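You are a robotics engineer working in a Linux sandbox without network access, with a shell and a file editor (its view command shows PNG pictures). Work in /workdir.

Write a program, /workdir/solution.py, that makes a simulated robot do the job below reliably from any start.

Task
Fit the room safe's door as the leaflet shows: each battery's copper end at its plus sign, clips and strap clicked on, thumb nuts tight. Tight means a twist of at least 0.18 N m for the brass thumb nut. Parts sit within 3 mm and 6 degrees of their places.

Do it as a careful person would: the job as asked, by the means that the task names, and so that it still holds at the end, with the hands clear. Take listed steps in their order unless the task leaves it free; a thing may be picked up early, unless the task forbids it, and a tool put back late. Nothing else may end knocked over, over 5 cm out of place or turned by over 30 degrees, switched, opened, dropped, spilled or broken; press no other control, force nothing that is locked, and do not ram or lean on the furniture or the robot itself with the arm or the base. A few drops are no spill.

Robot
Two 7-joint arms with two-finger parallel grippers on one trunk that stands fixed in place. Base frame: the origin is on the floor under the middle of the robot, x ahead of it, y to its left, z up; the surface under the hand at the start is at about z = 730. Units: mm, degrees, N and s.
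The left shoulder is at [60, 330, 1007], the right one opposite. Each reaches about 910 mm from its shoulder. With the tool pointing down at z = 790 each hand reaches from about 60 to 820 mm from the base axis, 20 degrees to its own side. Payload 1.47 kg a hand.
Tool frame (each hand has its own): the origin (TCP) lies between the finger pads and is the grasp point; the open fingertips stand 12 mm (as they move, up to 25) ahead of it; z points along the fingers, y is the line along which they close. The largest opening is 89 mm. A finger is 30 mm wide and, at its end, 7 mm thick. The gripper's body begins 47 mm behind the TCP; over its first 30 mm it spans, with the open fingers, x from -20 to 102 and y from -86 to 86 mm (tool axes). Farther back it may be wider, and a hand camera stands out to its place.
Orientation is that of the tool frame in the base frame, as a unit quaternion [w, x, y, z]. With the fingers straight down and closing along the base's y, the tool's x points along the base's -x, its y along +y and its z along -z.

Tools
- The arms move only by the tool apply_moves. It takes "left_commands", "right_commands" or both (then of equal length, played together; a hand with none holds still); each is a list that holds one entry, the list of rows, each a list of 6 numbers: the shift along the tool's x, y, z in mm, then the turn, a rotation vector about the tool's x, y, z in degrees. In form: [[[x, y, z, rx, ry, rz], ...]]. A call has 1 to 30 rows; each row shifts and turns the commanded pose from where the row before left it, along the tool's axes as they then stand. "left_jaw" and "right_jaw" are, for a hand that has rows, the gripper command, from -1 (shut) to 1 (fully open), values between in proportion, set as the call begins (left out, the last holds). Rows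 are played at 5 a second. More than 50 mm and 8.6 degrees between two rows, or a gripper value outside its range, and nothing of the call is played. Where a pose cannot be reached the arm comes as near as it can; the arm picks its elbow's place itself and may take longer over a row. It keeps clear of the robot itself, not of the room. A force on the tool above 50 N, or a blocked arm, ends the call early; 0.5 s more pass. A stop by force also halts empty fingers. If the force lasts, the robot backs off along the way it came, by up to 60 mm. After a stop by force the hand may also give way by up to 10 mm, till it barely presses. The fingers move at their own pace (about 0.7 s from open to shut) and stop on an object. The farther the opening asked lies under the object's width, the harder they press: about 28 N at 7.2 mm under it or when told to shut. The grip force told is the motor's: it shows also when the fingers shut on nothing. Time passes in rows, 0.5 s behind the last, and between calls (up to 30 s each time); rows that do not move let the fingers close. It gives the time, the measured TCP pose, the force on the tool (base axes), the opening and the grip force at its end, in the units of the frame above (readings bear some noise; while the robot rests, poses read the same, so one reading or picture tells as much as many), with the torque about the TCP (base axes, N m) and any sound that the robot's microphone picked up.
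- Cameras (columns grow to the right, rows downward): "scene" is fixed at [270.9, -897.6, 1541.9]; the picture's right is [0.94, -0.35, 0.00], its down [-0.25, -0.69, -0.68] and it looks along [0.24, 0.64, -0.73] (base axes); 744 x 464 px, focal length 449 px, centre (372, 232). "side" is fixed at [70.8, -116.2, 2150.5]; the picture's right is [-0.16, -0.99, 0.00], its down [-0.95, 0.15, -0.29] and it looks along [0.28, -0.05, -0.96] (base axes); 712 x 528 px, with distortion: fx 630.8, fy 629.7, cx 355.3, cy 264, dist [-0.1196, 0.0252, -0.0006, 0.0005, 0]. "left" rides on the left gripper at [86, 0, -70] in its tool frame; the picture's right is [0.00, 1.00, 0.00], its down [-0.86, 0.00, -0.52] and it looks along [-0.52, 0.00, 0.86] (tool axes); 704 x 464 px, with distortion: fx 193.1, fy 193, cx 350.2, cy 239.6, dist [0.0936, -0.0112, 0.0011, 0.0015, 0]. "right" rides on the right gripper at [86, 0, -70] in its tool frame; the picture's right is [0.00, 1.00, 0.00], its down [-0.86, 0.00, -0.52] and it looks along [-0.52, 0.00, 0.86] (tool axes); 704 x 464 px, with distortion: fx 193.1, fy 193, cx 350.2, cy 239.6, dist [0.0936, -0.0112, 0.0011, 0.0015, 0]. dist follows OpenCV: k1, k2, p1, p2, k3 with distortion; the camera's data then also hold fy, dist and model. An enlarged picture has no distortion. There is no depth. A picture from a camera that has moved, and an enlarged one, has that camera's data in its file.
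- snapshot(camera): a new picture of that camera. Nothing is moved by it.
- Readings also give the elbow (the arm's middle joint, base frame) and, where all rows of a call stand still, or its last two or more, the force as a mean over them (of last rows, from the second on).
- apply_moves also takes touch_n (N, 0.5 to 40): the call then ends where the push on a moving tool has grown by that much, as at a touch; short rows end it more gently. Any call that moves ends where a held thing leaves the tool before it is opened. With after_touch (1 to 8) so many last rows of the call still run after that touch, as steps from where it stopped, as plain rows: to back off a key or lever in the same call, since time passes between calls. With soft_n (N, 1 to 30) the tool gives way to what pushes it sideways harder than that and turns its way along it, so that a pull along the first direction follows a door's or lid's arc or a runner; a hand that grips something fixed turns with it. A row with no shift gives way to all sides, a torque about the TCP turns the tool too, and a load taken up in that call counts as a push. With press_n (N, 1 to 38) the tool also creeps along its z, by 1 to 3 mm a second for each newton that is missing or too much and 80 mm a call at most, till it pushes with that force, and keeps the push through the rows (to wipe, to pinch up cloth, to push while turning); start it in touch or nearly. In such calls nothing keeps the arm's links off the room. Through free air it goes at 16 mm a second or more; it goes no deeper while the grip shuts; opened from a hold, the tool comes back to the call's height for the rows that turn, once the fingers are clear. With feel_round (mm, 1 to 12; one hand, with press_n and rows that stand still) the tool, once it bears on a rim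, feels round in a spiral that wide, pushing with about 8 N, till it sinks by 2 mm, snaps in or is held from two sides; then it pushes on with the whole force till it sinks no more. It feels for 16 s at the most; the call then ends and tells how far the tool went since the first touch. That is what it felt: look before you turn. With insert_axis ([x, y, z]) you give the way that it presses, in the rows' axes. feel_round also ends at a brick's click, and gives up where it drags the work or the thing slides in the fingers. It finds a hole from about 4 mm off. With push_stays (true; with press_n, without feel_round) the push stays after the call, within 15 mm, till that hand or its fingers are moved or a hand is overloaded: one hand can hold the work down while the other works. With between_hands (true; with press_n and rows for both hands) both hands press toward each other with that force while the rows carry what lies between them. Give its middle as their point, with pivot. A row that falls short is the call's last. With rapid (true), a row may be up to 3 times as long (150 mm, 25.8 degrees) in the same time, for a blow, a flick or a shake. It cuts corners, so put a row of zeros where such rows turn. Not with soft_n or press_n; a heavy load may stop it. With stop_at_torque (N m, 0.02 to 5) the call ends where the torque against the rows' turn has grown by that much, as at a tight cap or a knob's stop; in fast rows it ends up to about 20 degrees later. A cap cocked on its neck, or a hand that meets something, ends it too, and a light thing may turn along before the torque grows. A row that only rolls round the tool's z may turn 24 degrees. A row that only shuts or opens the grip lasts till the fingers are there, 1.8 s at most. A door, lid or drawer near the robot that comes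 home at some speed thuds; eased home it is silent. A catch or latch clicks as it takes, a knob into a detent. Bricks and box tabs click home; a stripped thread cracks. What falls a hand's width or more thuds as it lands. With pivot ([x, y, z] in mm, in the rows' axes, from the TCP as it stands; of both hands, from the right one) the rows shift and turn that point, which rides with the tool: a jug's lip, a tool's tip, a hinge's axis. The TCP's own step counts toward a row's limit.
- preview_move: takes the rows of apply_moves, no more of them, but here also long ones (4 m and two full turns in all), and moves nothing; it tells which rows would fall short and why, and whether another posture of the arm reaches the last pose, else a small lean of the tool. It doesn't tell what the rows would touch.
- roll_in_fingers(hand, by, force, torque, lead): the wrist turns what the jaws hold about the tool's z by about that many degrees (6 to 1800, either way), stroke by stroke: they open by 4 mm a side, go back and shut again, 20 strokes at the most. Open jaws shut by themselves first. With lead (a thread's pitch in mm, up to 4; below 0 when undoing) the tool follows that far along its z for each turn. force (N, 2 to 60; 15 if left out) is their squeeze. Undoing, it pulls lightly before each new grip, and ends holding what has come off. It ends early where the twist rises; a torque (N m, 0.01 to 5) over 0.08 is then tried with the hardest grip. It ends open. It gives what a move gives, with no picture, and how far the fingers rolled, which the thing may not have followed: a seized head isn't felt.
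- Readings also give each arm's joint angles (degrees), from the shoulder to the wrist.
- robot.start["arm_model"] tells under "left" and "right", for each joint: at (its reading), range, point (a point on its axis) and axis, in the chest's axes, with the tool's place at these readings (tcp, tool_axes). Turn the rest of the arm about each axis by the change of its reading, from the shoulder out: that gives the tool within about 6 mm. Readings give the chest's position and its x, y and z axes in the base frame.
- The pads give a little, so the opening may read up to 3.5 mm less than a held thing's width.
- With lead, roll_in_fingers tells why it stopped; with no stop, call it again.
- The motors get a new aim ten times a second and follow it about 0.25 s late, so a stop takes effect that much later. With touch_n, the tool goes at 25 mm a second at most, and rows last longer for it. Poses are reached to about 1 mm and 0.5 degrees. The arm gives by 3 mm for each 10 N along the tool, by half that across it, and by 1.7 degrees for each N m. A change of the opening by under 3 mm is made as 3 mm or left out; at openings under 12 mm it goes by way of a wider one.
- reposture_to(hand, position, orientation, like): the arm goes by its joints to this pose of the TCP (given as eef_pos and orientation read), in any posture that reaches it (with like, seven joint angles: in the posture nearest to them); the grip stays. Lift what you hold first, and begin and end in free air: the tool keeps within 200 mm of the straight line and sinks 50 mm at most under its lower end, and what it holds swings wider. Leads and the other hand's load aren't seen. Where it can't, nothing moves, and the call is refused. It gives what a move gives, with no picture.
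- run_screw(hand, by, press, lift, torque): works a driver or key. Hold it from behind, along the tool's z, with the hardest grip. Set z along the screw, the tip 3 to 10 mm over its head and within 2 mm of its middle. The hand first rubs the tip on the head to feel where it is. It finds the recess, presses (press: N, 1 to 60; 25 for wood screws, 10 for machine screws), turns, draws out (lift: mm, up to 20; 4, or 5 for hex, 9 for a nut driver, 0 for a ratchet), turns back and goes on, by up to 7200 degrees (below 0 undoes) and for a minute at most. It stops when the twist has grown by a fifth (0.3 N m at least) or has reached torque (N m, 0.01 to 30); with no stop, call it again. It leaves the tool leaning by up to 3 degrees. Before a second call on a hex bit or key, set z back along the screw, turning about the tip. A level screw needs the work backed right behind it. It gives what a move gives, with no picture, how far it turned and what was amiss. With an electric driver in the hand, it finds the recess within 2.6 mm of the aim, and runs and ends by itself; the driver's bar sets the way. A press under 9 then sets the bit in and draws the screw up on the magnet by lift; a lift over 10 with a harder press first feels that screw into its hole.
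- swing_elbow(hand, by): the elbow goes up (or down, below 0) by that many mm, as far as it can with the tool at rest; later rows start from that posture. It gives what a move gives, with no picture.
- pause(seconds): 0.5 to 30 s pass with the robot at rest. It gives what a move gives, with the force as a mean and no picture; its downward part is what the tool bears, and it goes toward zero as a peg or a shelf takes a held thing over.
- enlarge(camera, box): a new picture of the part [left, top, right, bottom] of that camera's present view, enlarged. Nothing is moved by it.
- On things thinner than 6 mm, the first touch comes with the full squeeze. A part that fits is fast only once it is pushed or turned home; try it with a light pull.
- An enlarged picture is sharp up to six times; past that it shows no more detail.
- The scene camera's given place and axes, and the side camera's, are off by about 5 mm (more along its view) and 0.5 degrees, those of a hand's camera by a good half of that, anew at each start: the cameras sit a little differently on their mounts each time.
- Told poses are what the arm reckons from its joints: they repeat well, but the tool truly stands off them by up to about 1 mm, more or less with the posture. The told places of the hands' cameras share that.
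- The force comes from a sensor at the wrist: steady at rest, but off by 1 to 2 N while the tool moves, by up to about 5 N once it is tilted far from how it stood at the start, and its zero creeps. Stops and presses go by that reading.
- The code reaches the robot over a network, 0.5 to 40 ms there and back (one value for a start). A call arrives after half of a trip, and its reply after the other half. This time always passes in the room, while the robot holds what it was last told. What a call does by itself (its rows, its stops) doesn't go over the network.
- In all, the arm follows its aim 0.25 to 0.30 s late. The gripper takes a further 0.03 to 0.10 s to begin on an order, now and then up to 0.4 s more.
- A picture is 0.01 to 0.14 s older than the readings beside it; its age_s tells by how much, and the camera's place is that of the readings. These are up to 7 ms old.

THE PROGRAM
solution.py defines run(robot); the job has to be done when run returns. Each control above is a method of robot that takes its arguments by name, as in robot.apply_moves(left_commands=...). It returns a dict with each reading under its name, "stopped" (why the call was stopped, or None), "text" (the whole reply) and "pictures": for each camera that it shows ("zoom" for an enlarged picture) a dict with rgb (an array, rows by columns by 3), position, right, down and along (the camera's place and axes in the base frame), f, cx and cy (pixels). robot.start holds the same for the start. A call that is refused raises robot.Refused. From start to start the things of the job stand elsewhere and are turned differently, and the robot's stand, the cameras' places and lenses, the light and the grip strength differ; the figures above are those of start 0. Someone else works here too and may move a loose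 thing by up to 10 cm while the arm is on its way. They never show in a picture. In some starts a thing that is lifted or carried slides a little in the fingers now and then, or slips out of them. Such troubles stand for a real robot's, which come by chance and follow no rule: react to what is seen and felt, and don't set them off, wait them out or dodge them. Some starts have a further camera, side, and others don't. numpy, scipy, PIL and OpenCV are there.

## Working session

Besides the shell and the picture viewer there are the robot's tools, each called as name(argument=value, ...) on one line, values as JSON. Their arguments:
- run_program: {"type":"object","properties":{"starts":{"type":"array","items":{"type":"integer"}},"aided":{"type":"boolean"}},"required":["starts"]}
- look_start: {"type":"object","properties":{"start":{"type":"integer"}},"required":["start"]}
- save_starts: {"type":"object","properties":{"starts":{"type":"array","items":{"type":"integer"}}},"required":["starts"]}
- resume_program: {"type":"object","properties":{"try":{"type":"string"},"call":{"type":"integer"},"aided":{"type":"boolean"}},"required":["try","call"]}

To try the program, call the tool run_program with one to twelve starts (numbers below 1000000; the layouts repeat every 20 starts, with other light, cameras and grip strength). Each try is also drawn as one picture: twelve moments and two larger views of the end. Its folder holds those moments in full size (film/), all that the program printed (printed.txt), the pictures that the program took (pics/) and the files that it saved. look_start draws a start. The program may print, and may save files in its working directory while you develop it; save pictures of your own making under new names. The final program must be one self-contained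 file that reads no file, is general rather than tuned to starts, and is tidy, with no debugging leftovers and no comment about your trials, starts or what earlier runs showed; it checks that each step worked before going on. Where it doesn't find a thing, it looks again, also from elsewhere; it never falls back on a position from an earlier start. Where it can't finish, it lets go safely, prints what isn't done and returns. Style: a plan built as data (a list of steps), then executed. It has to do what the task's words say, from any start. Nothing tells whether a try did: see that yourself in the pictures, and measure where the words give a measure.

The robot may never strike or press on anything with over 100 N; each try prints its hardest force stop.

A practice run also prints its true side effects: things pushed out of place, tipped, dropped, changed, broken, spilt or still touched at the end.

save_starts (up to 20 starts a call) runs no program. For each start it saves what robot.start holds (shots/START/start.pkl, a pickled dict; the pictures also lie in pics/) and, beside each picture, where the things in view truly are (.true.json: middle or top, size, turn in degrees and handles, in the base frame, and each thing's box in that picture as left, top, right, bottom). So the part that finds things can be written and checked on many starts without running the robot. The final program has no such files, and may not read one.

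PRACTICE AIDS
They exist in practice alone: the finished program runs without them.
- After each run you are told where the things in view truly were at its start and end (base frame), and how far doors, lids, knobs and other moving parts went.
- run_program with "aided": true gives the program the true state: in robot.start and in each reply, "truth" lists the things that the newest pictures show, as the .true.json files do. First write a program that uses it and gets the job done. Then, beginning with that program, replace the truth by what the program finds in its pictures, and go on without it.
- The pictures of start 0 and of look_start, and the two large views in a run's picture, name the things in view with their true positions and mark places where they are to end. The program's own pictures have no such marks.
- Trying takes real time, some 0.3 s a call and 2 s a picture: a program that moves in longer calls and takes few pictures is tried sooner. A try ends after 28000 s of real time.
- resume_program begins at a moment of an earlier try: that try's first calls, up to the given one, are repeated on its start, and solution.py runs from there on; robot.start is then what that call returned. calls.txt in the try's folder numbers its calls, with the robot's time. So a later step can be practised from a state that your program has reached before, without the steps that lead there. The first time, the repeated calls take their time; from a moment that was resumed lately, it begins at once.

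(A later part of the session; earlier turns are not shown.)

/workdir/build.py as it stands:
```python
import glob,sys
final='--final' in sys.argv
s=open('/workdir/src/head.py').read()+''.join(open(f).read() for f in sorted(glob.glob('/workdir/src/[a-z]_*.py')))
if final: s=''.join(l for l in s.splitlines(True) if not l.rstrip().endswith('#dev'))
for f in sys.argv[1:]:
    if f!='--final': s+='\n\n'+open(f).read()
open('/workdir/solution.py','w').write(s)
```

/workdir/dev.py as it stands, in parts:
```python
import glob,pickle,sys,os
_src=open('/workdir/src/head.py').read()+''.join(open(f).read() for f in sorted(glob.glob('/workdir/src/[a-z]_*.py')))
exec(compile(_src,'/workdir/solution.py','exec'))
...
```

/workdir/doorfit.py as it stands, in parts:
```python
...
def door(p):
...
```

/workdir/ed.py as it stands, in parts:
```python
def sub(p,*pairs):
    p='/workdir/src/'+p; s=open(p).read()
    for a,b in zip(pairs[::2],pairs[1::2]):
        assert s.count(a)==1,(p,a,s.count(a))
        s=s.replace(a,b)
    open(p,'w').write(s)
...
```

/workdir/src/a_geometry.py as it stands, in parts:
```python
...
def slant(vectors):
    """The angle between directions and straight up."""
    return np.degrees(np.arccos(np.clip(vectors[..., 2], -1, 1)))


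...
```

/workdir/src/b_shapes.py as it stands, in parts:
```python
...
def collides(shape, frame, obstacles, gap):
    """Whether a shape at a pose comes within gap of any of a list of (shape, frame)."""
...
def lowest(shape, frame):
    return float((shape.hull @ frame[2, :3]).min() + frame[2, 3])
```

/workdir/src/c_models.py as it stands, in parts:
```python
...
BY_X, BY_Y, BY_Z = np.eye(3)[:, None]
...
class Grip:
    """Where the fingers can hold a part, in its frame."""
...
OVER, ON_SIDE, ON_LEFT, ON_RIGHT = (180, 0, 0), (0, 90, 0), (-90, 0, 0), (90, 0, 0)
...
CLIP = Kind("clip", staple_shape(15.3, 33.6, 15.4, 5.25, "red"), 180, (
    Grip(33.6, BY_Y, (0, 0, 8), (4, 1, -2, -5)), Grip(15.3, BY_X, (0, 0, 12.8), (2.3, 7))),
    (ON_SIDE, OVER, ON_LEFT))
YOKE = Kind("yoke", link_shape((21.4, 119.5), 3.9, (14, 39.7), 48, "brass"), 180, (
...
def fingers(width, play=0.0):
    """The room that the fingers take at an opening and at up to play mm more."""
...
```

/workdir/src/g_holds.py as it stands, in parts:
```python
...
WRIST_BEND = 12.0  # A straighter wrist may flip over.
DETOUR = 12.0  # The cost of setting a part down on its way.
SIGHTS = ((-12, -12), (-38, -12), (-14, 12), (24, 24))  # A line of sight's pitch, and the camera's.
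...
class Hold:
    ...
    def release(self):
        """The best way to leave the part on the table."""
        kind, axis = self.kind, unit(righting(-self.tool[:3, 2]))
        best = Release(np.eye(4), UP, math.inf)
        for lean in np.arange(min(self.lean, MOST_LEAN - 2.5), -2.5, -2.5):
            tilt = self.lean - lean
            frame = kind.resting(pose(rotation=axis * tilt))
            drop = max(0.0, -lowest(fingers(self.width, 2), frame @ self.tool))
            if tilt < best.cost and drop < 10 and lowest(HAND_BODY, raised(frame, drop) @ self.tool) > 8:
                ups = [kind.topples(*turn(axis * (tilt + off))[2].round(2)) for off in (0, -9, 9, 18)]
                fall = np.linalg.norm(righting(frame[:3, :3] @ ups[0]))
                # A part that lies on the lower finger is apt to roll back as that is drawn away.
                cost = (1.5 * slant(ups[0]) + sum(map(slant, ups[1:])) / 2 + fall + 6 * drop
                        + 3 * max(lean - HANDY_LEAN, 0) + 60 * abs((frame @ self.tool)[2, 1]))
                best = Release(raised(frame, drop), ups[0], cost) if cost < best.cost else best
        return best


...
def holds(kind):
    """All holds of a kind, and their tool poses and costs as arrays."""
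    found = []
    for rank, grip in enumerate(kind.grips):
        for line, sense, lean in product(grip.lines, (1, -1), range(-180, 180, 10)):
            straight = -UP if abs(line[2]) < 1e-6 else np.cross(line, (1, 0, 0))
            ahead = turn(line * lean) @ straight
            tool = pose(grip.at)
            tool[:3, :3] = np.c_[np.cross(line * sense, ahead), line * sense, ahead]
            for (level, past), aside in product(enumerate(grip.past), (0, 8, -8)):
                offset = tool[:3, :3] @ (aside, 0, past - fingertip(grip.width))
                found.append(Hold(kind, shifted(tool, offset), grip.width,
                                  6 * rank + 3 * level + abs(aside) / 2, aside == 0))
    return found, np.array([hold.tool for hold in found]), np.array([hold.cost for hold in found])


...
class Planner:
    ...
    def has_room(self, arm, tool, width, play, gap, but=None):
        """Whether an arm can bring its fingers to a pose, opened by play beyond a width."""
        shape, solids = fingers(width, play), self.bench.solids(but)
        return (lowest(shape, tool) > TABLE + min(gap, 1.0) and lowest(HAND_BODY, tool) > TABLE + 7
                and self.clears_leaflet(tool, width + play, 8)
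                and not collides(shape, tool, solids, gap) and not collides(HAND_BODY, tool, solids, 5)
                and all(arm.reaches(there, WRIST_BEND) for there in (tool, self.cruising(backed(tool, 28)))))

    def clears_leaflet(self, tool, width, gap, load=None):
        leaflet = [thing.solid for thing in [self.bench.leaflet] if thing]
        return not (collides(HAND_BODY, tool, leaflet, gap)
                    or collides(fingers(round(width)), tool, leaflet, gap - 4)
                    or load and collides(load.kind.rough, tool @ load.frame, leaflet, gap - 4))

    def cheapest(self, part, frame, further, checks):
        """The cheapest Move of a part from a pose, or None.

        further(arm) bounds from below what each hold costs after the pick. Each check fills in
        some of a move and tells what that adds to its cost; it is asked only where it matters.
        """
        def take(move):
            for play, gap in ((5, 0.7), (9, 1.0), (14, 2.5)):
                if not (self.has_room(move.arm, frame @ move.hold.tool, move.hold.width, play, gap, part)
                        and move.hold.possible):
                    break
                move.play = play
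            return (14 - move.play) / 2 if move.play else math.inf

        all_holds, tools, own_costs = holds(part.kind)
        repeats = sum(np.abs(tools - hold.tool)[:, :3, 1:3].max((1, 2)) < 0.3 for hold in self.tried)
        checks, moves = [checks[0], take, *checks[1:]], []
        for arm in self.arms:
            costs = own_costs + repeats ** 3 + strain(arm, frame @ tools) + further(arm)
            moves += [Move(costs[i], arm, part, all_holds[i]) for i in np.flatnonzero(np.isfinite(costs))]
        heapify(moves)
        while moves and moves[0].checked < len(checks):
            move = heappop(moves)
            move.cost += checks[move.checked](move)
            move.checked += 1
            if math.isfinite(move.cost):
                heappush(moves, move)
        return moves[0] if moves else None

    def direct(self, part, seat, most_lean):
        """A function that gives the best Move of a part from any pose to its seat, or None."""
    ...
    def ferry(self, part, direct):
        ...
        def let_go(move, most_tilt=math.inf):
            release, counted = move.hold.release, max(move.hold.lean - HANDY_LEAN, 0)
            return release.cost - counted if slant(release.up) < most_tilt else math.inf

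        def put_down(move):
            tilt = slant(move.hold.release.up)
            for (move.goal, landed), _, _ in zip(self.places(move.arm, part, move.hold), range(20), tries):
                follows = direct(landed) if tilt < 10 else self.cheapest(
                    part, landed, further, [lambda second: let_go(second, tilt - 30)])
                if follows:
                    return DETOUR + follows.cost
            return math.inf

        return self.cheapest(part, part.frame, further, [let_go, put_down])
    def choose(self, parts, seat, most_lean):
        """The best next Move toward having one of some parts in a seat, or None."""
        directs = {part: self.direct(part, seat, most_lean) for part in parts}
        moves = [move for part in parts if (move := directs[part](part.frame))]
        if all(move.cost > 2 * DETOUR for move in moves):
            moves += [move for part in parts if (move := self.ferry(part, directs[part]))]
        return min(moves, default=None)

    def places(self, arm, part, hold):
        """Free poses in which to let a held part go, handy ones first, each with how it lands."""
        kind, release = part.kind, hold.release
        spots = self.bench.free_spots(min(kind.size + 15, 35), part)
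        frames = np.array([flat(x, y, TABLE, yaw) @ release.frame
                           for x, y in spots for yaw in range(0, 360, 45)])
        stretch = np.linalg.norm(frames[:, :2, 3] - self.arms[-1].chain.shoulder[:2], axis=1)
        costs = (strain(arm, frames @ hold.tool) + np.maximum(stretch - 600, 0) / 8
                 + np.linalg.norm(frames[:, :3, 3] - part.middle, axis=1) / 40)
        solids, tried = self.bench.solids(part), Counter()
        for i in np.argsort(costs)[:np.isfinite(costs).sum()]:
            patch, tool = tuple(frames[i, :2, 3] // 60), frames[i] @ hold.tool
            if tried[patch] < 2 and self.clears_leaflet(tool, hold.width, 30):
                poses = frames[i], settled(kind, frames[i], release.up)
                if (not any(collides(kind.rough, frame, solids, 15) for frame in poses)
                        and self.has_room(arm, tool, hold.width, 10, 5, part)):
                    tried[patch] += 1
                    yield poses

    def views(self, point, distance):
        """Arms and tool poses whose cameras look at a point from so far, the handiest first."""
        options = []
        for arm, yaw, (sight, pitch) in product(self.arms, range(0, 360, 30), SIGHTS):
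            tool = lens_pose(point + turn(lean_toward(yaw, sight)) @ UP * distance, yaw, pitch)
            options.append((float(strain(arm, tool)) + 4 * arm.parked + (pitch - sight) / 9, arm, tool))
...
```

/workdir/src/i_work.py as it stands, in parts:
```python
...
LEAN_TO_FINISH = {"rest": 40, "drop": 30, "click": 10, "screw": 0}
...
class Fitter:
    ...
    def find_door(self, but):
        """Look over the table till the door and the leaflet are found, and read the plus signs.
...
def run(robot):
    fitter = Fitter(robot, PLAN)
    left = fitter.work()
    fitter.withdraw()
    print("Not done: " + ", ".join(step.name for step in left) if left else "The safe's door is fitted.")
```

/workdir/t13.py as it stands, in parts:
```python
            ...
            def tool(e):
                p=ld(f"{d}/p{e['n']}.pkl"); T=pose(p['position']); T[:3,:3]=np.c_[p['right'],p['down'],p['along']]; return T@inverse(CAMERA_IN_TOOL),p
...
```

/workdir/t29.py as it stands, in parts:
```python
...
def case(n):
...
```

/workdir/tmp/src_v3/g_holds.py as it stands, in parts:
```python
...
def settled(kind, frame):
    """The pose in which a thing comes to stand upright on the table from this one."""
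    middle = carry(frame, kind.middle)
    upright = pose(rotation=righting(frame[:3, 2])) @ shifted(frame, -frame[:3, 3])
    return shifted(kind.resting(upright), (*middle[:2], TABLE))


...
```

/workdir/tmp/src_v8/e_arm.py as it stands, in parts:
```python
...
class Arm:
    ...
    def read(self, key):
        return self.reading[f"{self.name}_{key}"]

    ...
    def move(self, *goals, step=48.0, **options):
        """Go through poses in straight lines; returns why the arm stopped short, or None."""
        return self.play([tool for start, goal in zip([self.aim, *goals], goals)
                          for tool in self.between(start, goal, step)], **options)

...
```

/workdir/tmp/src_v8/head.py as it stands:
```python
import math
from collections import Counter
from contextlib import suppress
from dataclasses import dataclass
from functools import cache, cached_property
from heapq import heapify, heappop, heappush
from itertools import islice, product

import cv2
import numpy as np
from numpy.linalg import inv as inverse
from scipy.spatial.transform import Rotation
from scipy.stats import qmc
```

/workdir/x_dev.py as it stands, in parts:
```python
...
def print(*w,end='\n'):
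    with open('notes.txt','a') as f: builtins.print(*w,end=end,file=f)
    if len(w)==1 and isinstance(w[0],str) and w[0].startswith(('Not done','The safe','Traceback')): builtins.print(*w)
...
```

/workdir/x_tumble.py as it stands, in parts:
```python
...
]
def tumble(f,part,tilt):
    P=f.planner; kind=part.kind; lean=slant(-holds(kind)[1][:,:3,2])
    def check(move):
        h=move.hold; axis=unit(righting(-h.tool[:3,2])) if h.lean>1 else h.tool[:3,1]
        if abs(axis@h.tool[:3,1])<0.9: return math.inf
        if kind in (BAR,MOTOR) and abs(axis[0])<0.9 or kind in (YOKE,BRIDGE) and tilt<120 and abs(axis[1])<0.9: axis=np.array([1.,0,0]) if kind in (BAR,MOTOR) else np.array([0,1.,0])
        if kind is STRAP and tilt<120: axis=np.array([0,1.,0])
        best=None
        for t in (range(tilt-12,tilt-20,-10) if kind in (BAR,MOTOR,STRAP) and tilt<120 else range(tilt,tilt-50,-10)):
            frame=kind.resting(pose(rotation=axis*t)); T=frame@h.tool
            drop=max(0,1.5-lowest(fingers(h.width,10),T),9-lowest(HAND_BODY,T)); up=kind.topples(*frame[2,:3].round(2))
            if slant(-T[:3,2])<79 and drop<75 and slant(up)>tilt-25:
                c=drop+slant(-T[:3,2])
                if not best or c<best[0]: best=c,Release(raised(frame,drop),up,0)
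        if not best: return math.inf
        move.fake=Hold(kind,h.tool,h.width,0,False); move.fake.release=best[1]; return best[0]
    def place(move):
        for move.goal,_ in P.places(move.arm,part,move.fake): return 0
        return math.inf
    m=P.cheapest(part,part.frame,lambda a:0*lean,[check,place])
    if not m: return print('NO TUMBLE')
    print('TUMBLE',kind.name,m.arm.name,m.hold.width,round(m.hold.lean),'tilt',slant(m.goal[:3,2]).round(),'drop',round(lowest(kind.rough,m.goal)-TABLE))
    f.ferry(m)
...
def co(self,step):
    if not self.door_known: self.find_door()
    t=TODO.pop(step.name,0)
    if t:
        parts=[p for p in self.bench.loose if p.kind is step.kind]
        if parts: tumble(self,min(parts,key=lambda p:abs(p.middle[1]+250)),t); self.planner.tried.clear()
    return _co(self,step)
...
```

```bash
cd /workdir && python - <<'E'
from ed import *
sub('g_holds.py',
'product(enumerate(grip.past), (0, 8, -8))','product(enumerate(grip.past), (0, 8, -8, 12, -12))',
'6 * rank + 3 * level + abs(aside) / 2','6 * rank + 3 * level + abs(aside) ** 3 / 128',
'''            for play, gap in ((5, 0.7), (9, 1.0), (14, 2.5)):
                if not (self.has_room(move.arm, frame @ move.hold.tool, move.hold.width, play, gap, part)
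                        and move.hold.possible):
                    break
                move.play = play
            return (14 - move.play) / 2 if move.play else math.inf
''','''            cost, tool = math.inf, frame @ move.hold.tool
            for play, gap, tightness in PLAYS:
                if not (self.has_room(move.arm, tool, move.hold.width, play, gap, part) and move.hold.possible):
                    break
                move.play, cost = play, tightness
            return cost
''',
'''DETOUR = 12.0''','''PLAYS = ((3, 0.2, 20.0), (5, 0.7, 4.5), (9, 1.0, 2.5), (14, 2.5, 0.0))  # Opening to spare, room, cost.
DETOUR = 12.0''',
'''        checks, moves = [checks[0], take, *checks[1:]], []
''','''        checks, moves, feasible = [checks[0], take, *checks[1:]], [], []
''',
'''        while moves and moves[0].checked < len(checks):
''','''        while moves and len(feasible) < 8 and not (feasible and feasible[0].cost <= moves[0].cost):
''',
'''                heappush(moves, move)
        return moves[0] if moves else None
''','''                heappush(moves if move.checked < len(checks) else feasible, move)
        return feasible[0] if feasible else None
''')
sub('c_models.py',
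'''Grip(15.3, BY_X, (0, 0, 12.8), (2.3, 7))),
    (ON_SIDE''','''Grip(15.3, BY_X, (0, 0, 12.8), (2.3, 7)),
    *(Grip(width, line, (0, y, 7.7), (2, -3)) for width, line in ((15.3, BY_X), (15.4, BY_Z)) for y in (-15, 15))),
    (ON_SIDE''')
E
cat > t30.py <<'E'
# can a part that fell on the door be taken at all?  python t30.py seed count words
from t29 import *
bad=Counter(); tot=Counter(); T=time.time()
for n in range(N):
    c=case(n)
    if not c: continue
    f,p,step,seat,i,ri,d=c; P=f.planner
    if not (abs(d[0])<150 and abs(d[1])<95): continue
    lean=slant(-holds(p.kind)[1][:,:3,2]); t=time.time()
    m=P.cheapest(p,p.frame,lambda a:0*lean,[lambda m:0]); key=p.kind.name,ri; tot[key]+=1; bad[key]+=not m
    F=inverse(f.bench.door.frame)@p.frame
    if not m: print('BAD',n,step.name,ri,d[:2].round(),'x',F[:3,0].round(2),'y',F[:3,1].round(2),'%.0fs'%(time.time()-t),flush=True)
print({k:(bad[k],tot[k]) for k in sorted(tot)}, sum(bad.values()), sum(tot.values()),time.time()-T)
E
export OMP_NUM_THREADS=1; (timeout 400 python t30.py 1 250 > tmp/mc1.txt 2>&1 &) ; timeout 400 python t30.py 2 250 > tmp/mc2.txt 2>&1; sleep 15; cat tmp/mc?.txt | cut -c1-900
```

```text
BAD 10 battery 1 0 [-79.  65.] x [ 0.3  -0.96  0.  ] y [0.96 0.3  0.  ] 1s
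BAD 17 second thumb nut 2 [101.  15.] x [ 0.  0. -1.] y [0.09 1.   0.  ] 1s
BAD 24 motor 0 [54.  1.] x [-0.9   0.43 -0.  ] y [-0.43 -0.9  -0.  ] 2s
BAD 26 large gear 0 [56. -7.] x [0.23 0.97 0.  ] y [-0.97  0.23 -0.  ] 3s
BAD 73 second locking bar 1 [ 80. -16.] x [1.   0.07 0.  ] y [ 0. -0. -1.] 0s
BAD 78 motor 1 [26. 78.] x [-0.98  0.18 -0.  ] y [ 0. -0. -1.] 0s
BAD 89 second thumb nut 2 [ 40. -71.] x [-0. -0. -1.] y [-0.9   0.44  0.  ] 1s
BAD 100 battery 1 0 [-78.  52.] x [ 0.93 -0.36 -0.  ] y [ 0.36  0.93 -0.  ] 0s
BAD 124 first thumb nut 1 [ 8. 54.] x [-0.84 -0.55  0.  ] y [-0.55  0.84  0.  ] 1s
BAD 140 battery strap 1 [ 72. -66.] x [ 0. -0. -1.] y [ 0.96 -0.29  0.  ] 0s
BAD 145 second locking bar 1 [133. -74.] x [ 1. -0.  0.] y [ 0.  0. -1.] 0s
BAD 152 large gear 1 [58.  3.] x [ 0.78  0.62 -0.  ] y [ 0.62 -0.78  0.  ] 3s
BAD 161 second thumb nut 1 [56. -4.] x [-0.73 -0.68 -0.  ] y [-0.68  0.73 -0.  ] 2s
BAD 173 battery 2 0 [ 5. 66.] x [-0.65  0.76 -0.  ] y [-0.76 -0.65  0.  ] 0s
BAD 181 second locking bar 2 [133. -25.] x [ 1.  -0.1 -0. ] y [ 0. -0.  1.] 0s
BAD 190 battery 1 0 [-90.  57.] x [-1.    0.04 -0.  ] y [-0.04 -1.    0.  ] 1s
BAD 197 second thumb nut 1 [84. -4.] x [-0.99  0.14 -0.  ] y [0.14 0.99 0.  ] 3s
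BAD 204 motor 1 [45. 18.] x [ 0.31 -0.95  0.  ] y [-0. -0. -1.] 0s
{('battery', 0): (4, 25), ('circuit board', 0): (0, 1), ('circuit board', 1): (0, 4), ('clip', 0): (0, 4), ('clip', 1): (0, 3), ('clip', 2): (0, 3), ('clip', 3): (0, 3), ('gear bridge', 0): (0, 2), ('key barrel', 0): (0, 3), ('key barrel', 1): (0, 2), ('key barrel', 2): (0, 4), ('large gear', 0): (1, 3), ('large gear', 1): (1, 1), ('large gear', 2): (0, 2), ('locking bar', 0): (0, 1), ('locking bar', 1): (2, 6), ('locking bar', 2): (1, 3), ('motor', 0): (1, 4), ('motor', 1): (2, 4), ('motor', 2): (0, 1), ('small gear', 0): (0, 3), ('small gear', 1): (0, 5), ('strap', 1): (1, 1), ('thumb nut', 0): (0, 2), ('thumb nut', 1): (3, 5), ('thumb nut', 2): (2, 4), ('yoke', 0): (0, 1), ('yoke', 1): (0, 3)} 18 103 34.22608780860901
BAD 34 first thumb nut 2 [49. 69.] x [ 0.  0. -1.] y [-0.97  0.26 -0.  ] 1s
BAD 70 first thumb nut 1 [78. 77.] x [0.84 0.55 0.  ] y [ 0.55 -0.84  0.  ] 0s
BAD 88 first thumb nut 1 [136.  79.] x [0.27 0.96 0.  ] y [ 0.96 -0.27  0.  ] 0s
BAD 102 battery 3 0 [-116.  -52.] x [1.   0.03 0.  ] y [-0.03  1.    0.  ] 1s
BAD 118 battery 1 0 [-90.  60.] x [-0.99  0.16  0.  ] y [-0.16 -0.99  0.  ] 0s
BAD 125 second thumb nut 1 [ 40. -67.] x [-0.98 -0.18 -0.  ] y [-0.18  0.98  0.  ] 1s
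BAD 159 gear bridge 2 [124.  82.] x [-0.04 -1.    0.  ] y [-1.    0.04 -0.  ] 0s
BAD 178 first thumb nut 1 [109.  74.] x [ 0.44  0.9  -0.  ] y [ 0.9  -0.44  0.  ] 0s
BAD 196 first thumb nut 0 [-25.  76.] x [-0.64  0.77 -0.  ] y [-0.77 -0.64  0.  ] 1s
BAD 232 first thumb nut 2 [-11.  60.] x [-0.  0. -1.] y [ 0.93  0.37 -0.  ] 1s
BAD 233 second thumb nut 0 [ 84. -11.] x [ 1.   -0.09  0.  ] y [0.09 1.   0.  ] 3s
{('battery', 0): (2, 27), ('circuit board', 0): (0, 2), ('circuit board', 1): (0, 4), ('clip', 0): (0, 3), ('clip', 1): (0, 3), ('clip', 2): (0, 3), ('clip', 3): (0, 1), ('gear bridge', 0): (0, 1), ('gear bridge', 2): (1, 1), ('key barrel', 0): (0, 2), ('key barrel', 1): (0, 1), ('key barrel', 2): (0, 4), ('large gear', 0): (0, 2), ('large gear', 1): (0, 3), ('large gear', 2): (0, 4), ('locking bar', 0): (0, 9), ('locking bar', 1): (0, 3), ('locking bar', 2): (0, 2), ('motor', 0): (0, 5), ('motor', 1): (0, 1), ('motor', 2): (0, 1), ('small gear', 0): (0, 1), ('small gear', 1): (0, 3), ('small gear', 2): (0, 1), ('strap', 0): (0, 4), ('thumb nut', 0): (2, 3), ('thumb nut', 1): (4, 6), ('thumb nut', 2): (2, 6), ('yoke', 0): (0, 2), ('yoke', 1): (0, 2), ('yoke', 2): (0, 4)} 11 114 36.36946225166321
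```

```bash
cd /workdir && python - <<'E'
from ed import *
sub('g_holds.py',
'''            tilt = slant(move.hold.release.up)
            for (move.goal, landed), _, _ in zip(self.places(move.arm, part, move.hold), range(20), tries):
                follows = direct(landed) if tilt < 10 else self.cheapest(
                    part, landed, further, [lambda second: let_go(second, tilt - 30)])
                if follows:
                    return DETOUR + follows.cost
            return math.inf
''','''            tilt, cost = slant(move.hold.release.up), math.inf
            for (goal, landed), count, _ in zip(self.places(move.arm, part, move.hold), range(20), tries):
                follows = direct(landed) if tilt < 10 else self.cheapest(
                    part, landed, further, [lambda second: let_go(second, tilt - 30)])
                if follows and follows.cost + count < cost:
                    move.goal, cost = goal, follows.cost + count
                if follows and (tilt >= 10 or cost < DETOUR + count or count > 4):
                    break
            return DETOUR + cost
''')
E
export OMP_NUM_THREADS=1; (timeout 400 python t29.py 1 150 > tmp/mc1.txt 2>&1 &) ; timeout 400 python t29.py 2 150 > tmp/mc2.txt 2>&1; sleep 2; wc -l tmp/mc?.txt;  cat tmp/mc?.txt | awk '{t=$NF; sub("s","",t); if (t+0>14 || /BAD/) print}' | cut -c1-190 | sort -k4,5 | head -40
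```

```text
  32 tmp/mc1.txt
  51 tmp/mc2.txt
  83 total
BAD 10 L3 battery 0 door [-79.  65.] 17  3s
ok  2 L12 clip 1 door [102.  14.] 66 F(w15.4 l90 p9 pick40 put54 drop0 ->0) D0 25s
ok  21 L3 clip 2 table [214. -93.] -4 F(w15.3 l140 p14 pick40 put54 drop0 ->90) F(w15.3 l40 p14 pick50 put37 drop0 ->0) D0 15s
ok  38 L9 clip 2 table [257.  60.] -81 F(w33.6 l160 p9 pick20 put59 drop0 ->90) F(w33.6 l70 p14 pick20 put54 drop0 ->0) D0 17s
ok  23 L0 key barrel 2 table [ 56. 106.] -10 F(w20 l150 p14 pick30 put54 drop0 ->87) F(w21.7 l29 p5 pick58 put29 drop0 ->0) D0 35s
ok  5 L15 key barrel 2 table [-213.   50.] 62 F(w20 l160 p14 pick20 put54 drop0 ->87) F(w21.7 l80 p5 pick16 put62 drop0 ->0) D0 41s
BAD 26 L16 large gear 0 door [56. -7.] 167  40s
BAD 24 L0 motor 0 door [54.  1.] -116  5s
ok  24 L10 motor 1 table [   6. -177.] 63 F(w20 l90 p14 pick40 put55 drop0 ->0) D0 29s
BAD 6 L4 motor 2 door [-30.  14.] 110  25s
ok  25 L10 small gear 1 door [-79. -64.] 137 F(w25.6 l140 p9 pick40 put52 drop0 ->89) F(w25.6 l80 p14 pick17 put54 drop0 ->0) D0 47s
ok  7 L15 small gear 1 table [-205.   50.] 70 F(w25.6 l160 p14 pick20 put54 drop0 ->90) F(w25.6 l80 p14 pick17 put54 drop0 ->0) D0 97s
BAD 17 L14 thumb nut 2 door [101.  15.] 85  8s
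BAD 34 L1 thumb nut 2 door [49. 69.] 165  5s
ok  17 L0 thumb nut 1 table [-177.  -87.] 68 F(w25.2 l160 p5 pick20 put57 drop0 ->90) F(w25.2 l90 p9 pick14 put54 drop0 ->0) D0 86s
ok  35 L15 thumb nut 1 door [114.   2.] -113 F(w25.2 l160 p9 pick20 put57 drop0 ->89) F(w25.2 l80 p14 pick17 put54 drop0 ->0) D0 50s
```

```bash
cd /workdir && cat > t31.py <<'E'
from t29 import *
import cProfile,pstats
f,p,step,seat,i,ri,d=case(N)
cProfile.run("m=f.planner.choose([p],seat,LEAN_TO_FINISH[step.finish])",'tmp/prof')
pstats.Stats('tmp/prof').sort_stats('cumtime').print_stats(22)
E
export OMP_NUM_THREADS=1; python t31.py 1 7 | grep -E "^ +[0-9]" | cut -c1-150 | sed 's|/workdir/||; s|/usr/[^ ]*/||'
```

```text
         167589318 function calls (167575787 primitive calls) in 144.970 seconds
        1    0.000    0.000  144.975  144.975 {built-in method builtins.exec}
        1    0.000    0.000  144.975  144.975 <string>:1(<module>)
        1    0.000    0.000  144.975  144.975 solution.py:1682(choose)
     10/2    0.079    0.008  144.862   72.431 solution.py:1606(cheapest)
        1    0.001    0.001  144.792  144.792 solution.py:1658(ferry)
      106    0.009    0.000  124.889    1.178 solution.py:1669(put_down)
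      114    1.429    0.013  119.687    1.050 solution.py:1690(places)
   390214   19.589    0.000  102.473    0.000 solution.py:353(collides)
   277128    0.137    0.000   86.576    0.000 solution.py:1704(<genexpr>)
 12579204   19.390    0.000   19.390    0.000 {method 'reduce' of 'numpy.ufunc' objects}
     7522    0.021    0.000   18.937    0.003 solution.py:1665(let_go)
     3783    1.894    0.001   18.785    0.005 solution.py:1514(release)
  4295087   15.666    0.000   16.519    0.000 solution.py:43(carry)
   107562    0.218    0.000   14.222    0.000 solution.py:1600(clears_leaflet)
  5593639    2.299    0.000   12.710    0.000 {method 'all' of 'numpy.ndarray' objects}
    93372    0.805    0.000   11.869    0.000 solution.py:1321(settled)
   160544    0.479    0.000   10.979    0.000 solution.py:78(righting)
  4613525    1.838    0.000    9.453    0.000 {method 'min' of 'numpy.ndarray' objects}
```

```bash
cd /workdir && python - <<'E'
from ed import *
sub('g_holds.py',
'drop = max(0.0, -lowest(fingers(self.width, 2), frame @ self.tool))','drop = max(0.0, 1.1 - lowest(fingers(self.width, 10), frame @ self.tool))',
'''            if tried[patch] < 2 and self.clears_leaflet(tool, hold.width, 30):
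                poses = frames[i], settled(kind, frames[i], release.up)
                if (not any(collides(kind.rough, frame, solids, 15) for frame in poses)
                        and self.has_room(arm, tool, hold.width, 10, 5, part)):
                    tried[patch] += 1
                    yield poses
''','''            tried[patch] += 1
            if tried[patch] <= 24 and self.clears_leaflet(tool, hold.width, 30):
                poses = frames[i], settled(kind, frames[i], release.up)
                if (not any(collides(kind.rough, frame, solids, 15) for frame in poses)
                        and self.has_room(arm, tool, hold.width, 10, 5, part)):
                    tried[patch] += 11
                    yield poses
''')
E
export OMP_NUM_THREADS=1; (timeout 400 python t29.py 1 150 > tmp/mc1.txt 2>&1 &) ; timeout 400 python t29.py 2 150 > tmp/mc2.txt 2>&1; sleep 2; wc -l tmp/mc?.txt;  cat tmp/mc?.txt | awk '{t=$NF; sub("s","",t); if (t+0>24 || /BAD.*table/ || /drop[1-9]/) print}' | cut -c1-190 | sort -k4,5 | head -40
```

```text
  121 tmp/mc1.txt
  141 tmp/mc2.txt
  262 total
{('battery', 0, 'door'): (2, 16), ('thumb nut', 1, 'door'): (3, 5), ('thumb nut', 2, 'door'): (1, 4)} 6 140
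ok  2 L12 clip 1 door [102.  14.] 66 F(w15.4 l90 p14 pick50 put60 drop4 ->0) D0 6s
ok  20 L6 clip 1 table [374. -38.] 59 F(w15.4 l90 p9 pick19 put55 drop1 ->0) D0 5s
ok  74 L15 clip 1 door [140.  15.] 141 F(w15.4 l90 p9 pick60 put59 drop3 ->0) D0 1s
ok  110 L19 clip 2 door [120.  74.] 174 F(w33.6 l169 p3 pick10 put60 drop2 ->90) F(w33.6 l59 p14 pick30 put50 drop0 ->0) D0 3s
ok  129 L16 clip 2 table [381. -41.] 29 F(w33.6 l150 p14 pick29 put50 drop1 ->90) F(w33.6 l59 p14 pick30 put50 drop0 ->0) D0 2s
ok  21 L3 clip 2 table [214. -93.] -4 F(w33.6 l150 p14 pick29 put50 drop1 ->90) F(w33.6 l59 p14 pick30 put50 drop0 ->0) D0 7s
ok  38 L9 clip 2 table [257.  60.] -81 F(w33.6 l150 p9 pick29 put50 drop1 ->90) F(w33.6 l59 p14 pick30 put50 drop0 ->0) D0 2s
ok  39 L16 clip 2 table [397. -71.] 117 F(w33.6 l150 p14 pick30 put50 drop1 ->90) F(w33.6 l59 p14 pick30 put50 drop0 ->0) D0 4s
ok  75 L2 clip 2 door [122. -72.] 180 F(w33.6 l150 p14 pick29 put50 drop10 ->90) F(w33.6 l70 p9 pick20 put54 drop0 ->0) D0 2s
ok  92 L8 clip 2 door [ 85. -22.] -170 F(w33.6 l150 p9 pick29 put50 drop1 ->90) F(w33.6 l59 p14 pick30 put50 drop0 ->0) D0 2s
BAD 26 L16 large gear 0 door [56. -7.] 167  41s
ok  6 L4 motor 2 door [-30.  14.] 110 F(w20 l90 p14 pick29 put52 drop1 ->0) D0 3s
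ok  61 L0 small gear 1 door [47. 22.] 95 F(w25.6 l119 p9 pick60 put32 drop3 ->90) F(w25.6 l80 p14 pick17 put54 drop0 ->0) D0 19s
ok  143 L1 thumb nut 1 door [-37.  -7.] 79 F(w25.2 l140 p9 pick40 put44 drop4 ->89) F(w25.2 l80 p14 pick17 put54 drop0 ->0) D0 3s
ok  35 L15 thumb nut 1 door [114.   2.] -113 F(w25.2 l140 p9 pick40 put44 drop4 ->89) F(w25.2 l80 p14 pick17 put54 drop0 ->0) D0 6s
ok  71 L0 thumb nut 1 door [-115.  -76.] -12 F(w25.2 l140 p9 pick40 put37 drop3 ->90) F(w25.2 l80 p14 pick18 put54 drop0 ->0) D0 2s
ok  71 L11 thumb nut 2 door [54. 78.] 55 F(w13.6 l90 p3 pick10 put40 drop5 ->0) D0 1s
BAD 58 L0 yoke 2 table [-276. -161.] 165  0s
```

```bash
cd /workdir && python - <<'E'
s=open('x_tumble.py').read()
i=s.index('def tumble')
s='''JOBS=[
 [('first locking bar',90),('second locking bar',90),('first clip',160),('second clip',90)],
 [('first locking bar',90),('yoke',150),('motor',90),('battery strap',90)],
 [('first locking bar',90),('key barrel',130),('small gear',120),('circuit board',125)],
 [('first locking bar',90),('battery strap',150),('gear bridge',150),('first thumb nut',130)],
]
'''+s[i:]
s=s.replace("self.find_door()","self.find_door(None)")
s=s.replace("        if abs(axis@h.tool[:3,1])<0.9: return math.inf\n","        if abs(axis@h.tool[:3,1])<0.9 or h.width<6: return math.inf\n")
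open('x_tumble.py','w').write(s)
E
python build.py x_dev.py x_tumble.py; cp -r src tmp/src_v9; cat rep.py
```

```text
import sys,re,glob,os
for d in sorted(glob.glob(f'runs/{sys.argv[1]}_start*'),key=lambda s:int(s.split('start')[1])):
    if len(sys.argv)>2 and d.split('start')[1] not in sys.argv[2:]: continue
    print('==',d); step=''
    for l in open(d+('/notes.txt' if os.path.exists(d+'/notes.txt') else '/printed.txt')):
        l=re.sub(r'\s*\[p\d+\]','',l.rstrip()).strip()
        if not l: continue
        w=l.split()[0]; v=[float(x) for x in re.findall(r'-?\d+\.?\d*(?:e-?\d+)?',l)]
        bad=False
        if w=='STEP': step=l[5:]
        elif w=='down': bad=abs(v[2])>1.5 or max(map(abs,v[:2]))>1.3
        elif w=='seated': bad=v[0]<0.52 or max(map(abs,v[1:4]))>1.3 or max(map(abs,v[4:6]))>2.5
        elif w=='door': bad=v[0]<0.5 or max(map(abs,v[1:3]))>2.2
        elif w=='see': bad=v[0]<0.55 or max(map(abs,v[1:3]))>5.5
        elif w=='held': bad=v[0]<0.5 or max(map(abs,v[1:4]))>2.2
        elif w=='load': bad=max(v[:3])<0.5 or v[3]>0
        elif w=='grip': bad=abs(v[2]-v[0])>2
        elif w=='pull': bad='snap' not in l or 'None' in l
        elif w=='direct': bad=v[1]>25 or v[2]<9
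        elif w in('push','roll','line','plus','elbow','survey'): pass
        else: bad=True
        if bad: print('  ',step[:24].ljust(24),l[:230])
```

run_program(starts=[0,1,2,3])

```text
start 0: the program ran to its end; ended at 701 s after 276 calls; force stops 0; side effects: none; picture: runs/023_start0/film.png
truly, at the start (base frame, mm): safe door middle [603.0, -200.0, 750.0], turned 95.0 degrees; locking bar middle [407.0, -270.0, 745.0], turned -63.0 degrees; locking bar middle [434.0, -426.0, 745.0], turned 65.0 degrees; yoke middle [809.0, -483.0, 738.0], turned -15.0 degrees; large gear middle [415.0, 87.0, 738.0], turned -26.0 degrees; small gear middle [510.0, 1.0, 738.0], turned 5.0 degrees; worm motor middle [435.0, 175.0, 740.0], turned -50.0 degrees; circuit board middle [524.0, 225.0, 739.0], turned 68.0 degrees; key barrel middle [452.0, -67.0, 743.0], turned 34.0 degrees; double-a battery middle [604.0, 15.0, 743.0], turned -87.0 degrees; double-a battery middle [637.0, 17.0, 743.0], turned -87.0 degrees; double-a battery middle [508.0, 101.0, 737.0], turned -3.0 degrees; double-a battery middle [745.0, 127.0, 737.0], turned -19.0 degrees; gear bridge middle [587.0, -561.0, 738.0], turned 67.0 degrees; guide clip middle [436.0, -540.0, 737.0], turned 1.0 degrees; guide clip middle [523.0, -659.0, 737.0], turned -106.0 degrees
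truly, at the end (base frame, mm): safe door middle [603.0, -200.0, 750.0], turned 95.0 degrees; locking bar middle [545.0, -86.0, 754.0], turned 95.0 degrees; locking bar middle [641.0, -78.0, 754.0], turned 95.0 degrees; yoke middle [809.0, -483.0, 738.0], turned -15.0 degrees; large gear middle [415.0, 87.0, 738.0], turned -26.0 degrees; small gear middle [510.0, 1.0, 738.0], turned 5.0 degrees; worm motor middle [435.0, 175.0, 740.0], turned -50.0 degrees; circuit board middle [524.0, 225.0, 739.0], turned 68.0 degrees; key barrel middle [452.0, -67.0, 743.0], turned 34.0 degrees; double-a battery middle [604.0, 15.0, 743.0], turned -87.0 degrees; double-a battery middle [637.0, 17.0, 743.0], turned -87.0 degrees; double-a battery middle [508.0, 101.0, 737.0], turned -3.0 degrees; double-a battery middle [745.0, 127.0, 737.0], turned -19.0 degrees; gear bridge middle [587.0, -561.0, 738.0], turned 67.0 degrees; guide clip middle [544.0, -76.0, 755.0], turned 95.0 degrees; guide clip middle [640.0, -68.0, 755.0], turned 95.0 degrees
The safe's door is fitted.

start 1: the program ran to its end; ended at 1599 s after 485 calls; force stops 0; side effects: none; picture: runs/023_start1/film.png
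truly, at the start (base frame, mm): safe door middle [437.0, -167.0, 750.0], turned -177.0 degrees; locking bar middle [319.0, -688.0, 745.0], turned 151.0 degrees; locking bar middle [412.0, -310.0, 745.0], turned -174.0 degrees; yoke middle [491.0, -545.0, 738.0], turned 50.0 degrees; large gear middle [318.0, 123.0, 738.0], turned 152.0 degrees; small gear middle [414.0, 108.0, 738.0], turned 50.0 degrees; worm motor middle [350.0, 232.0, 740.0], turned 110.0 degrees; circuit board middle [476.0, 238.0, 739.0], turned 91.0 degrees; key barrel middle [388.0, 160.0, 743.0], turned 73.0 degrees; double-a battery middle [354.0, -7.0, 737.0], turned -84.0 degrees; double-a battery middle [413.0, 30.0, 737.0], turned 141.0 degrees; double-a battery middle [662.0, 67.0, 737.0], turned -63.0 degrees; double-a battery middle [503.0, -22.0, 737.0], turned -33.0 degrees; gear bridge middle [529.0, -380.0, 738.0], turned -89.0 degrees; guide clip middle [334.0, -499.0, 737.0], turned 119.0 degrees; guide clip middle [484.0, -646.0, 737.0], turned -97.0 degrees
truly, at the end (base frame, mm): safe door middle [437.0, -167.0, 750.0], turned -177.0 degrees; locking bar middle [319.0, -688.0, 745.0], turned 151.0 degrees; locking bar middle [320.0, -221.0, 754.0], turned -177.0 degrees; yoke middle [360.0, -170.0, 760.0], turned -177.0 degrees; large gear middle [317.0, 129.0, 738.0], turned 155.0 degrees; small gear middle [410.0, 105.0, 738.0], turned 51.0 degrees; worm motor middle [442.0, -201.0, 745.0], turned -177.0 degrees; circuit board middle [476.0, 238.0, 739.0], turned 91.0 degrees; key barrel middle [388.0, 160.0, 743.0], turned 73.0 degrees; double-a battery middle [354.0, -7.0, 737.0], turned -84.0 degrees; double-a battery middle [413.0, 30.0, 737.0], turned 141.0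 degrees; double-a battery middle [662.0, 67.0, 737.0], turned -63.0 degrees; double-a battery middle [503.0, -22.0, 737.0], turned -33.0 degrees; gear bridge middle [529.0, -380.0, 738.0], turned -89.0 degrees; guide clip middle [334.0, -499.0, 737.0], turned 119.0 degrees; guide clip middle [484.0, -646.0, 737.0], turned -97.0 degrees
The safe's door is fitted.

start 2: the program ran to its end; ended at 848 s after 312 calls; force stops 0; side effects: none; picture: runs/023_start2/film.png
truly, at the start (base frame, mm): safe door middle [468.0, -217.0, 750.0], turned -99.0 degrees; locking bar middle [477.0, -497.0, 745.0], turned -70.0 degrees; locking bar middle [411.0, -502.0, 745.0], turned -107.0 degrees; yoke middle [735.0, -559.0, 738.0], turned 151.0 degrees; large gear middle [368.0, 243.0, 738.0], turned 5.0 degrees; small gear middle [372.0, -8.0, 738.0], turned 152.0 degrees; worm motor middle [668.0, -118.0, 740.0], turned 82.0 degrees; circuit board middle [451.0, 211.0, 739.0], turned 13.0 degrees; key barrel middle [395.0, 86.0, 743.0], turned -55.0 degrees; double-a battery middle [561.0, 118.0, 737.0], turned -163.0 degrees; double-a battery middle [449.0, 32.0, 737.0], turned 0.0 degrees; double-a battery middle [589.0, 53.0, 743.0], turned -90.0 degrees; double-a battery middle [631.0, -35.0, 737.0], turned 8.0 degrees; gear bridge middle [537.0, -533.0, 738.0], turned -3.0 degrees; guide clip middle [339.0, -564.0, 737.0], turned -174.0 degrees; guide clip middle [449.0, -598.0, 737.0], turned 49.0 degrees
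truly, at the end (base frame, mm): safe door middle [468.0, -217.0, 750.0], turned -99.0 degrees; locking bar middle [497.0, -341.0, 754.0], turned -98.0 degrees; locking bar middle [411.0, -502.0, 745.0], turned -107.0 degrees; yoke middle [735.0, -559.0, 738.0], turned 151.0 degrees; large gear middle [368.0, 243.0, 738.0], turned 5.0 degrees; small gear middle [431.0, -237.0, 745.0], turned 19.0 degrees; worm motor middle [668.0, -118.0, 740.0], turned 82.0 degrees; circuit board middle [432.0, 111.0, 739.0], turned 111.0 degrees; key barrel middle [546.0, -182.0, 748.0], turned -95.0 degrees; double-a battery middle [561.0, 118.0, 737.0], turned -163.0 degrees; double-a battery middle [449.0, 32.0, 737.0], turned 0.0 degrees; double-a battery middle [589.0, 53.0, 743.0], turned -90.0 degrees; double-a battery middle [631.0, -35.0, 737.0], turned 8.0 degrees; gear bridge middle [537.0, -533.0, 738.0], turned -3.0 degrees; guide clip middle [340.0, -553.0, 737.0], turned -176.0 degrees; guide clip middle [449.0, -598.0, 737.0], turned 49.0 degrees
Not done: circuit board

start 3: the program ran to its end; ended at 825 s after 260 calls; force stops 0; side effects: none; picture: runs/023_start3/film.png
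truly, at the start (base frame, mm): safe door middle [443.0, -259.0, 750.0], turned -90.0 degrees; locking bar middle [315.0, -515.0, 745.0], turned -64.0 degrees; locking bar middle [453.0, -740.0, 745.0], turned -70.0 degrees; yoke middle [444.0, -513.0, 738.0], turned 179.0 degrees; large gear middle [290.0, -128.0, 738.0], turned 75.0 degrees; small gear middle [573.0, -221.0, 738.0], turned 91.0 degrees; worm motor middle [292.0, -198.0, 740.0], turned -7.0 degrees; circuit board middle [392.0, 111.0, 739.0], turned -55.0 degrees; key barrel middle [395.0, -27.0, 743.0], turned -13.0 degrees; double-a battery middle [476.0, 9.0, 743.0], turned -92.0 degrees; double-a battery middle [509.0, 8.0, 743.0], turned -92.0 degrees; double-a battery middle [592.0, -78.0, 737.0], turned 63.0 degrees; double-a battery middle [645.0, 25.0, 737.0], turned -105.0 degrees; gear bridge middle [623.0, -676.0, 738.0], turned 67.0 degrees; guide clip middle [292.0, -603.0, 737.0], turned 80.0 degrees; guide clip middle [354.0, -635.0, 737.0], turned 14.0 degrees
truly, at the end (base frame, mm): safe door middle [443.0, -259.0, 750.0], turned -90.0 degrees; locking bar middle [491.0, -378.0, 754.0], turned -90.0 degrees; locking bar middle [453.0, -740.0, 745.0], turned -70.0 degrees; yoke middle [444.0, -513.0, 738.0], turned 179.0 degrees; large gear middle [290.0, -128.0, 738.0], turned 75.0 degrees; small gear middle [573.0, -221.0, 738.0], turned 91.0 degrees; worm motor middle [292.0, -198.0, 740.0], turned -7.0 degrees; circuit board middle [392.0, 111.0, 739.0], turned -55.0 degrees; key barrel middle [395.0, -27.0, 743.0], turned -13.0 degrees; double-a battery middle [476.0, 9.0, 743.0], turned -92.0 degrees; double-a battery middle [509.0, 8.0, 743.0], turned -92.0 degrees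; double-a battery middle [592.0, -78.0, 737.0], turned 63.0 degrees; double-a battery middle [645.0, 25.0, 737.0], turned -105.0 degrees; gear bridge middle [442.0, -285.0, 765.0], turned 91.0 degrees; guide clip middle [292.0, -603.0, 737.0], turned 80.0 degrees; guide clip middle [347.0, -643.0, 737.0], turned 14.0 degrees
The safe's door is fitted.
```

```bash
cd /workdir && for s in 0 1 2 3; do echo "== $s"; sed 's/ *\[p[0-9]*\]//g' runs/023_start$s/notes.txt | grep -E "TUMBLE|FOUND|ferry|direct|GIVE|^[a-z0-9 ]+: |MEM|JOB" | cut -c1-130; done
```

```text
== 0
JOB 0
TUMBLE locking bar right 18 0 tilt 78.0 drop 44
FOUND locking bar 0.67 [ 410.23 -256.84  745.25] tilt 0
 direct right 18 0 14 2.7 [543.73 -85.78 738.84] 0.0 pick 0.0 put 0.0
TUMBLE locking bar right 18 0 tilt 78.0 drop 44
FOUND locking bar 0.64 [ 399.13 -385.89  739.33] tilt 90
 ferry right 5.8 90 14 141.2 [ 414.54 -384.82  733.08] 20.0 pick 0.0 put 70.0
FOUND locking bar 0.74 [ 434.06 -429.95  745.29] tilt 0
 direct right 18 0 14 4.3 [640.63 -77.95 738.28] 0.0 pick 0.0 put 0.0
TUMBLE clip right 15.3 60 tilt 120.0 drop 37
FOUND clip 0.8 [ 455.69 -524.1   737.27] tilt 0
 direct right 33.6 0 14 2.6 [544.15 -76.93 747.11] 0.0 pick 0.0 put 0.0
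TUMBLE clip right 33.6 50 tilt 50.0 drop 0
FOUND clip 0.75 [ 539.48 -633.65  738.41] tilt 90
 ferry right 33.6 70 14 80.8 [ 533.33 -628.59  731.98] 15.0 pick 20.0 put 55.0
FOUND clip 0.8 [ 532.27 -627.67  737.24] tilt 0
 direct right 33.6 0 14 2.6 [639.44 -68.61 747.16] 0.0 pick 0.0 put 0.0
MEM 247 MB cpu 355
== 1
JOB 1
TUMBLE locking bar right 18 0 tilt 78.0 drop 44
FOUND locking bar 0.51 [ 340.89 -370.14  738.59] tilt 90
 ferry right 5.8 90 14 139.1 [ 333.7  -371.89  733.08] 20.0 pick 0.0 put 70.0
FOUND locking bar 0.35 [ 585.88 -136.45  749.58] tilt 169
 ferry right 18 110 14 153.0 [ 393.89 -315.7   773.88] 55.0 pick 59.0 put 55.0
first locking bar: the locking bar isn't where it was
FOUND locking bar 0.28 [ 290.93 -399.92  738.96] tilt 90
 ferry right 5.8 100 14 191.6 [ 306.81 -410.2   734.5 ] 30.0 pick 10.0 put 70.0
first locking bar: the locking bar isn't where it was
FOUND locking bar 0.33 [ 565.68 -143.06  756.14] tilt 93
 ferry left 5.8 90 9 162.5 [ 341.39 -390.52  733.08] 20.0 pick 3.0 put 70.0
first locking bar: the locking bar isn't where it was
 direct right 18 0 14 0.9 [ 319.45 -220.43  738.93] 0.0 pick 0.0 put 0.0
TUMBLE yoke right 14 40 tilt 110.0 drop 0
FOUND yoke 0.64 [ 487.68 -614.71  739.18] tilt 106
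 ferry right 39.7 100 14 119.7 [ 481.59 -589.96  737.23] 43.0 pick 6.0 put 58.0
FOUND yoke 0.69 [ 482.05 -590.66  738.22] tilt 0
 direct right 14 0 14 2.7 [ 358.79 -171.17  755.92] 0.0 pick 0.0 put 0.0
yoke: the yoke doesn't look seated
TUMBLE motor right 24 0 tilt 78.0 drop 44
FOUND motor 0.52 [347.12  73.79 739.7 ] tilt 6
 direct right 24 0 14 7.9 [ 441.15 -200.89  734.14] 0.0 pick 6.0 put 0.0
TUMBLE strap left 18 0 tilt 78.0 drop 43
FOUND strap 0.55 [410.7  106.62 743.87] tilt 25
 direct right 18 0 14 28.0 [ 540.53 -161.8   743.83] 0.0 pick 25.0 put 0.0
battery strap: the strap didn't click on
FOUND strap 0.61 [ 521.3  -296.63  736.37] tilt 0
 direct right 18 0 14 2.5 [ 541.08 -162.45  743.71] 0.0 pick 0.0 put 0.0
MEM 255 MB cpu 1068
== 2
JOB 2
TUMBLE locking bar right 18 0 tilt 78.0 drop 44
FOUND locking bar 0.66 [ 487.74 -423.42  738.33] tilt 90
 ferry right 18 90 14 182.9 [ 624.38 -551.16  745.65] 35.0 pick 20.0 put 55.0
FOUND locking bar 0.69 [ 639.39 -568.66  737.54] tilt 90
 ferry right 5.8 90 14 140.0 [ 602.73 -558.96  733.08] 20.0 pick 0.0 put 70.0
FOUND locking bar 0.67 [ 639.81 -575.86  743.79] tilt 0
 direct right 18 0 14 4.4 [ 495.92 -343.03  737.86] 0.0 pick 0.0 put 0.0
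NO TUMBLE
 direct right 21.7 0 14 0.3 [ 545.47 -181.02  733.73] 0.0 pick 0.0 put 0.0
TUMBLE small gear left 25.6 60 tilt 110.0 drop 37
FOUND small gear 0.65 [341.27 -43.53 738.61] tilt 0
 direct right 13.3 0 14 0.2 [ 429.84 -237.56  735.27] 0.0 pick 0.0 put 0.0
TUMBLE circuit board left 16 50 tilt 85.0 drop 0
circuit board: no circuit board is to be found
circuit board: no circuit board is to be found
GIVE UP circuit board
MEM 283 MB cpu 560
== 3
JOB 3
TUMBLE locking bar right 18 0 tilt 78.0 drop 44
FOUND locking bar 0.63 [ 321.79 -495.89  739.33] tilt 90
 ferry right 5.8 90 14 140.5 [ 317.14 -488.95  733.08] 20.0 pick 0.0 put 70.0
first locking bar: there is no free way
FOUND locking bar 0.62 [ 373.6  -593.96  751.88] tilt 8
 direct right 18 0 14 8.7 [ 491.73 -378.37  739.27] 0.0 pick 8.0 put 0.0
TUMBLE strap right 18 40 tilt 110.0 drop 0
FOUND strap 0.49 [376.01  26.18 739.28] tilt 180
 ferry right 18 120 14 199.5 [367.8   27.25 770.1 ] 57.0 pick 60.0 put 63.0
FOUND strap 0.71 [354.26  23.6  737.97] tilt 0
 direct right 18 0 14 1.6 [ 443.25 -154.45  744.77] 0.0 pick 0.0 put 0.0
NO TUMBLE
 direct right 12 0 14 1.5 [ 443.01 -283.98  756.84] 0.0 pick 0.0 put 0.0
gear bridge: the right arm didn't get there (stopped in row 4 (right hand): the held thing left the tool; the commanded pose is no
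FOUND gear bridge 0.56 [ 625.08 -678.3   739.09] tilt 0
 direct right 12 0 14 2.8 [ 443.01 -283.98  756.84] 0.0 pick 0.0 put 0.0
TUMBLE thumb nut right 25.2 60 tilt 120.0 drop 58
FOUND thumb nut 0.74 [ 614.2  -468.38  737.78] tilt 0
 direct right 25.2 0 14 0.5 [ 515.3  -284.38  767.63] 0.0 pick 0.0 put 0.0
MEM 265 MB cpu 351
```

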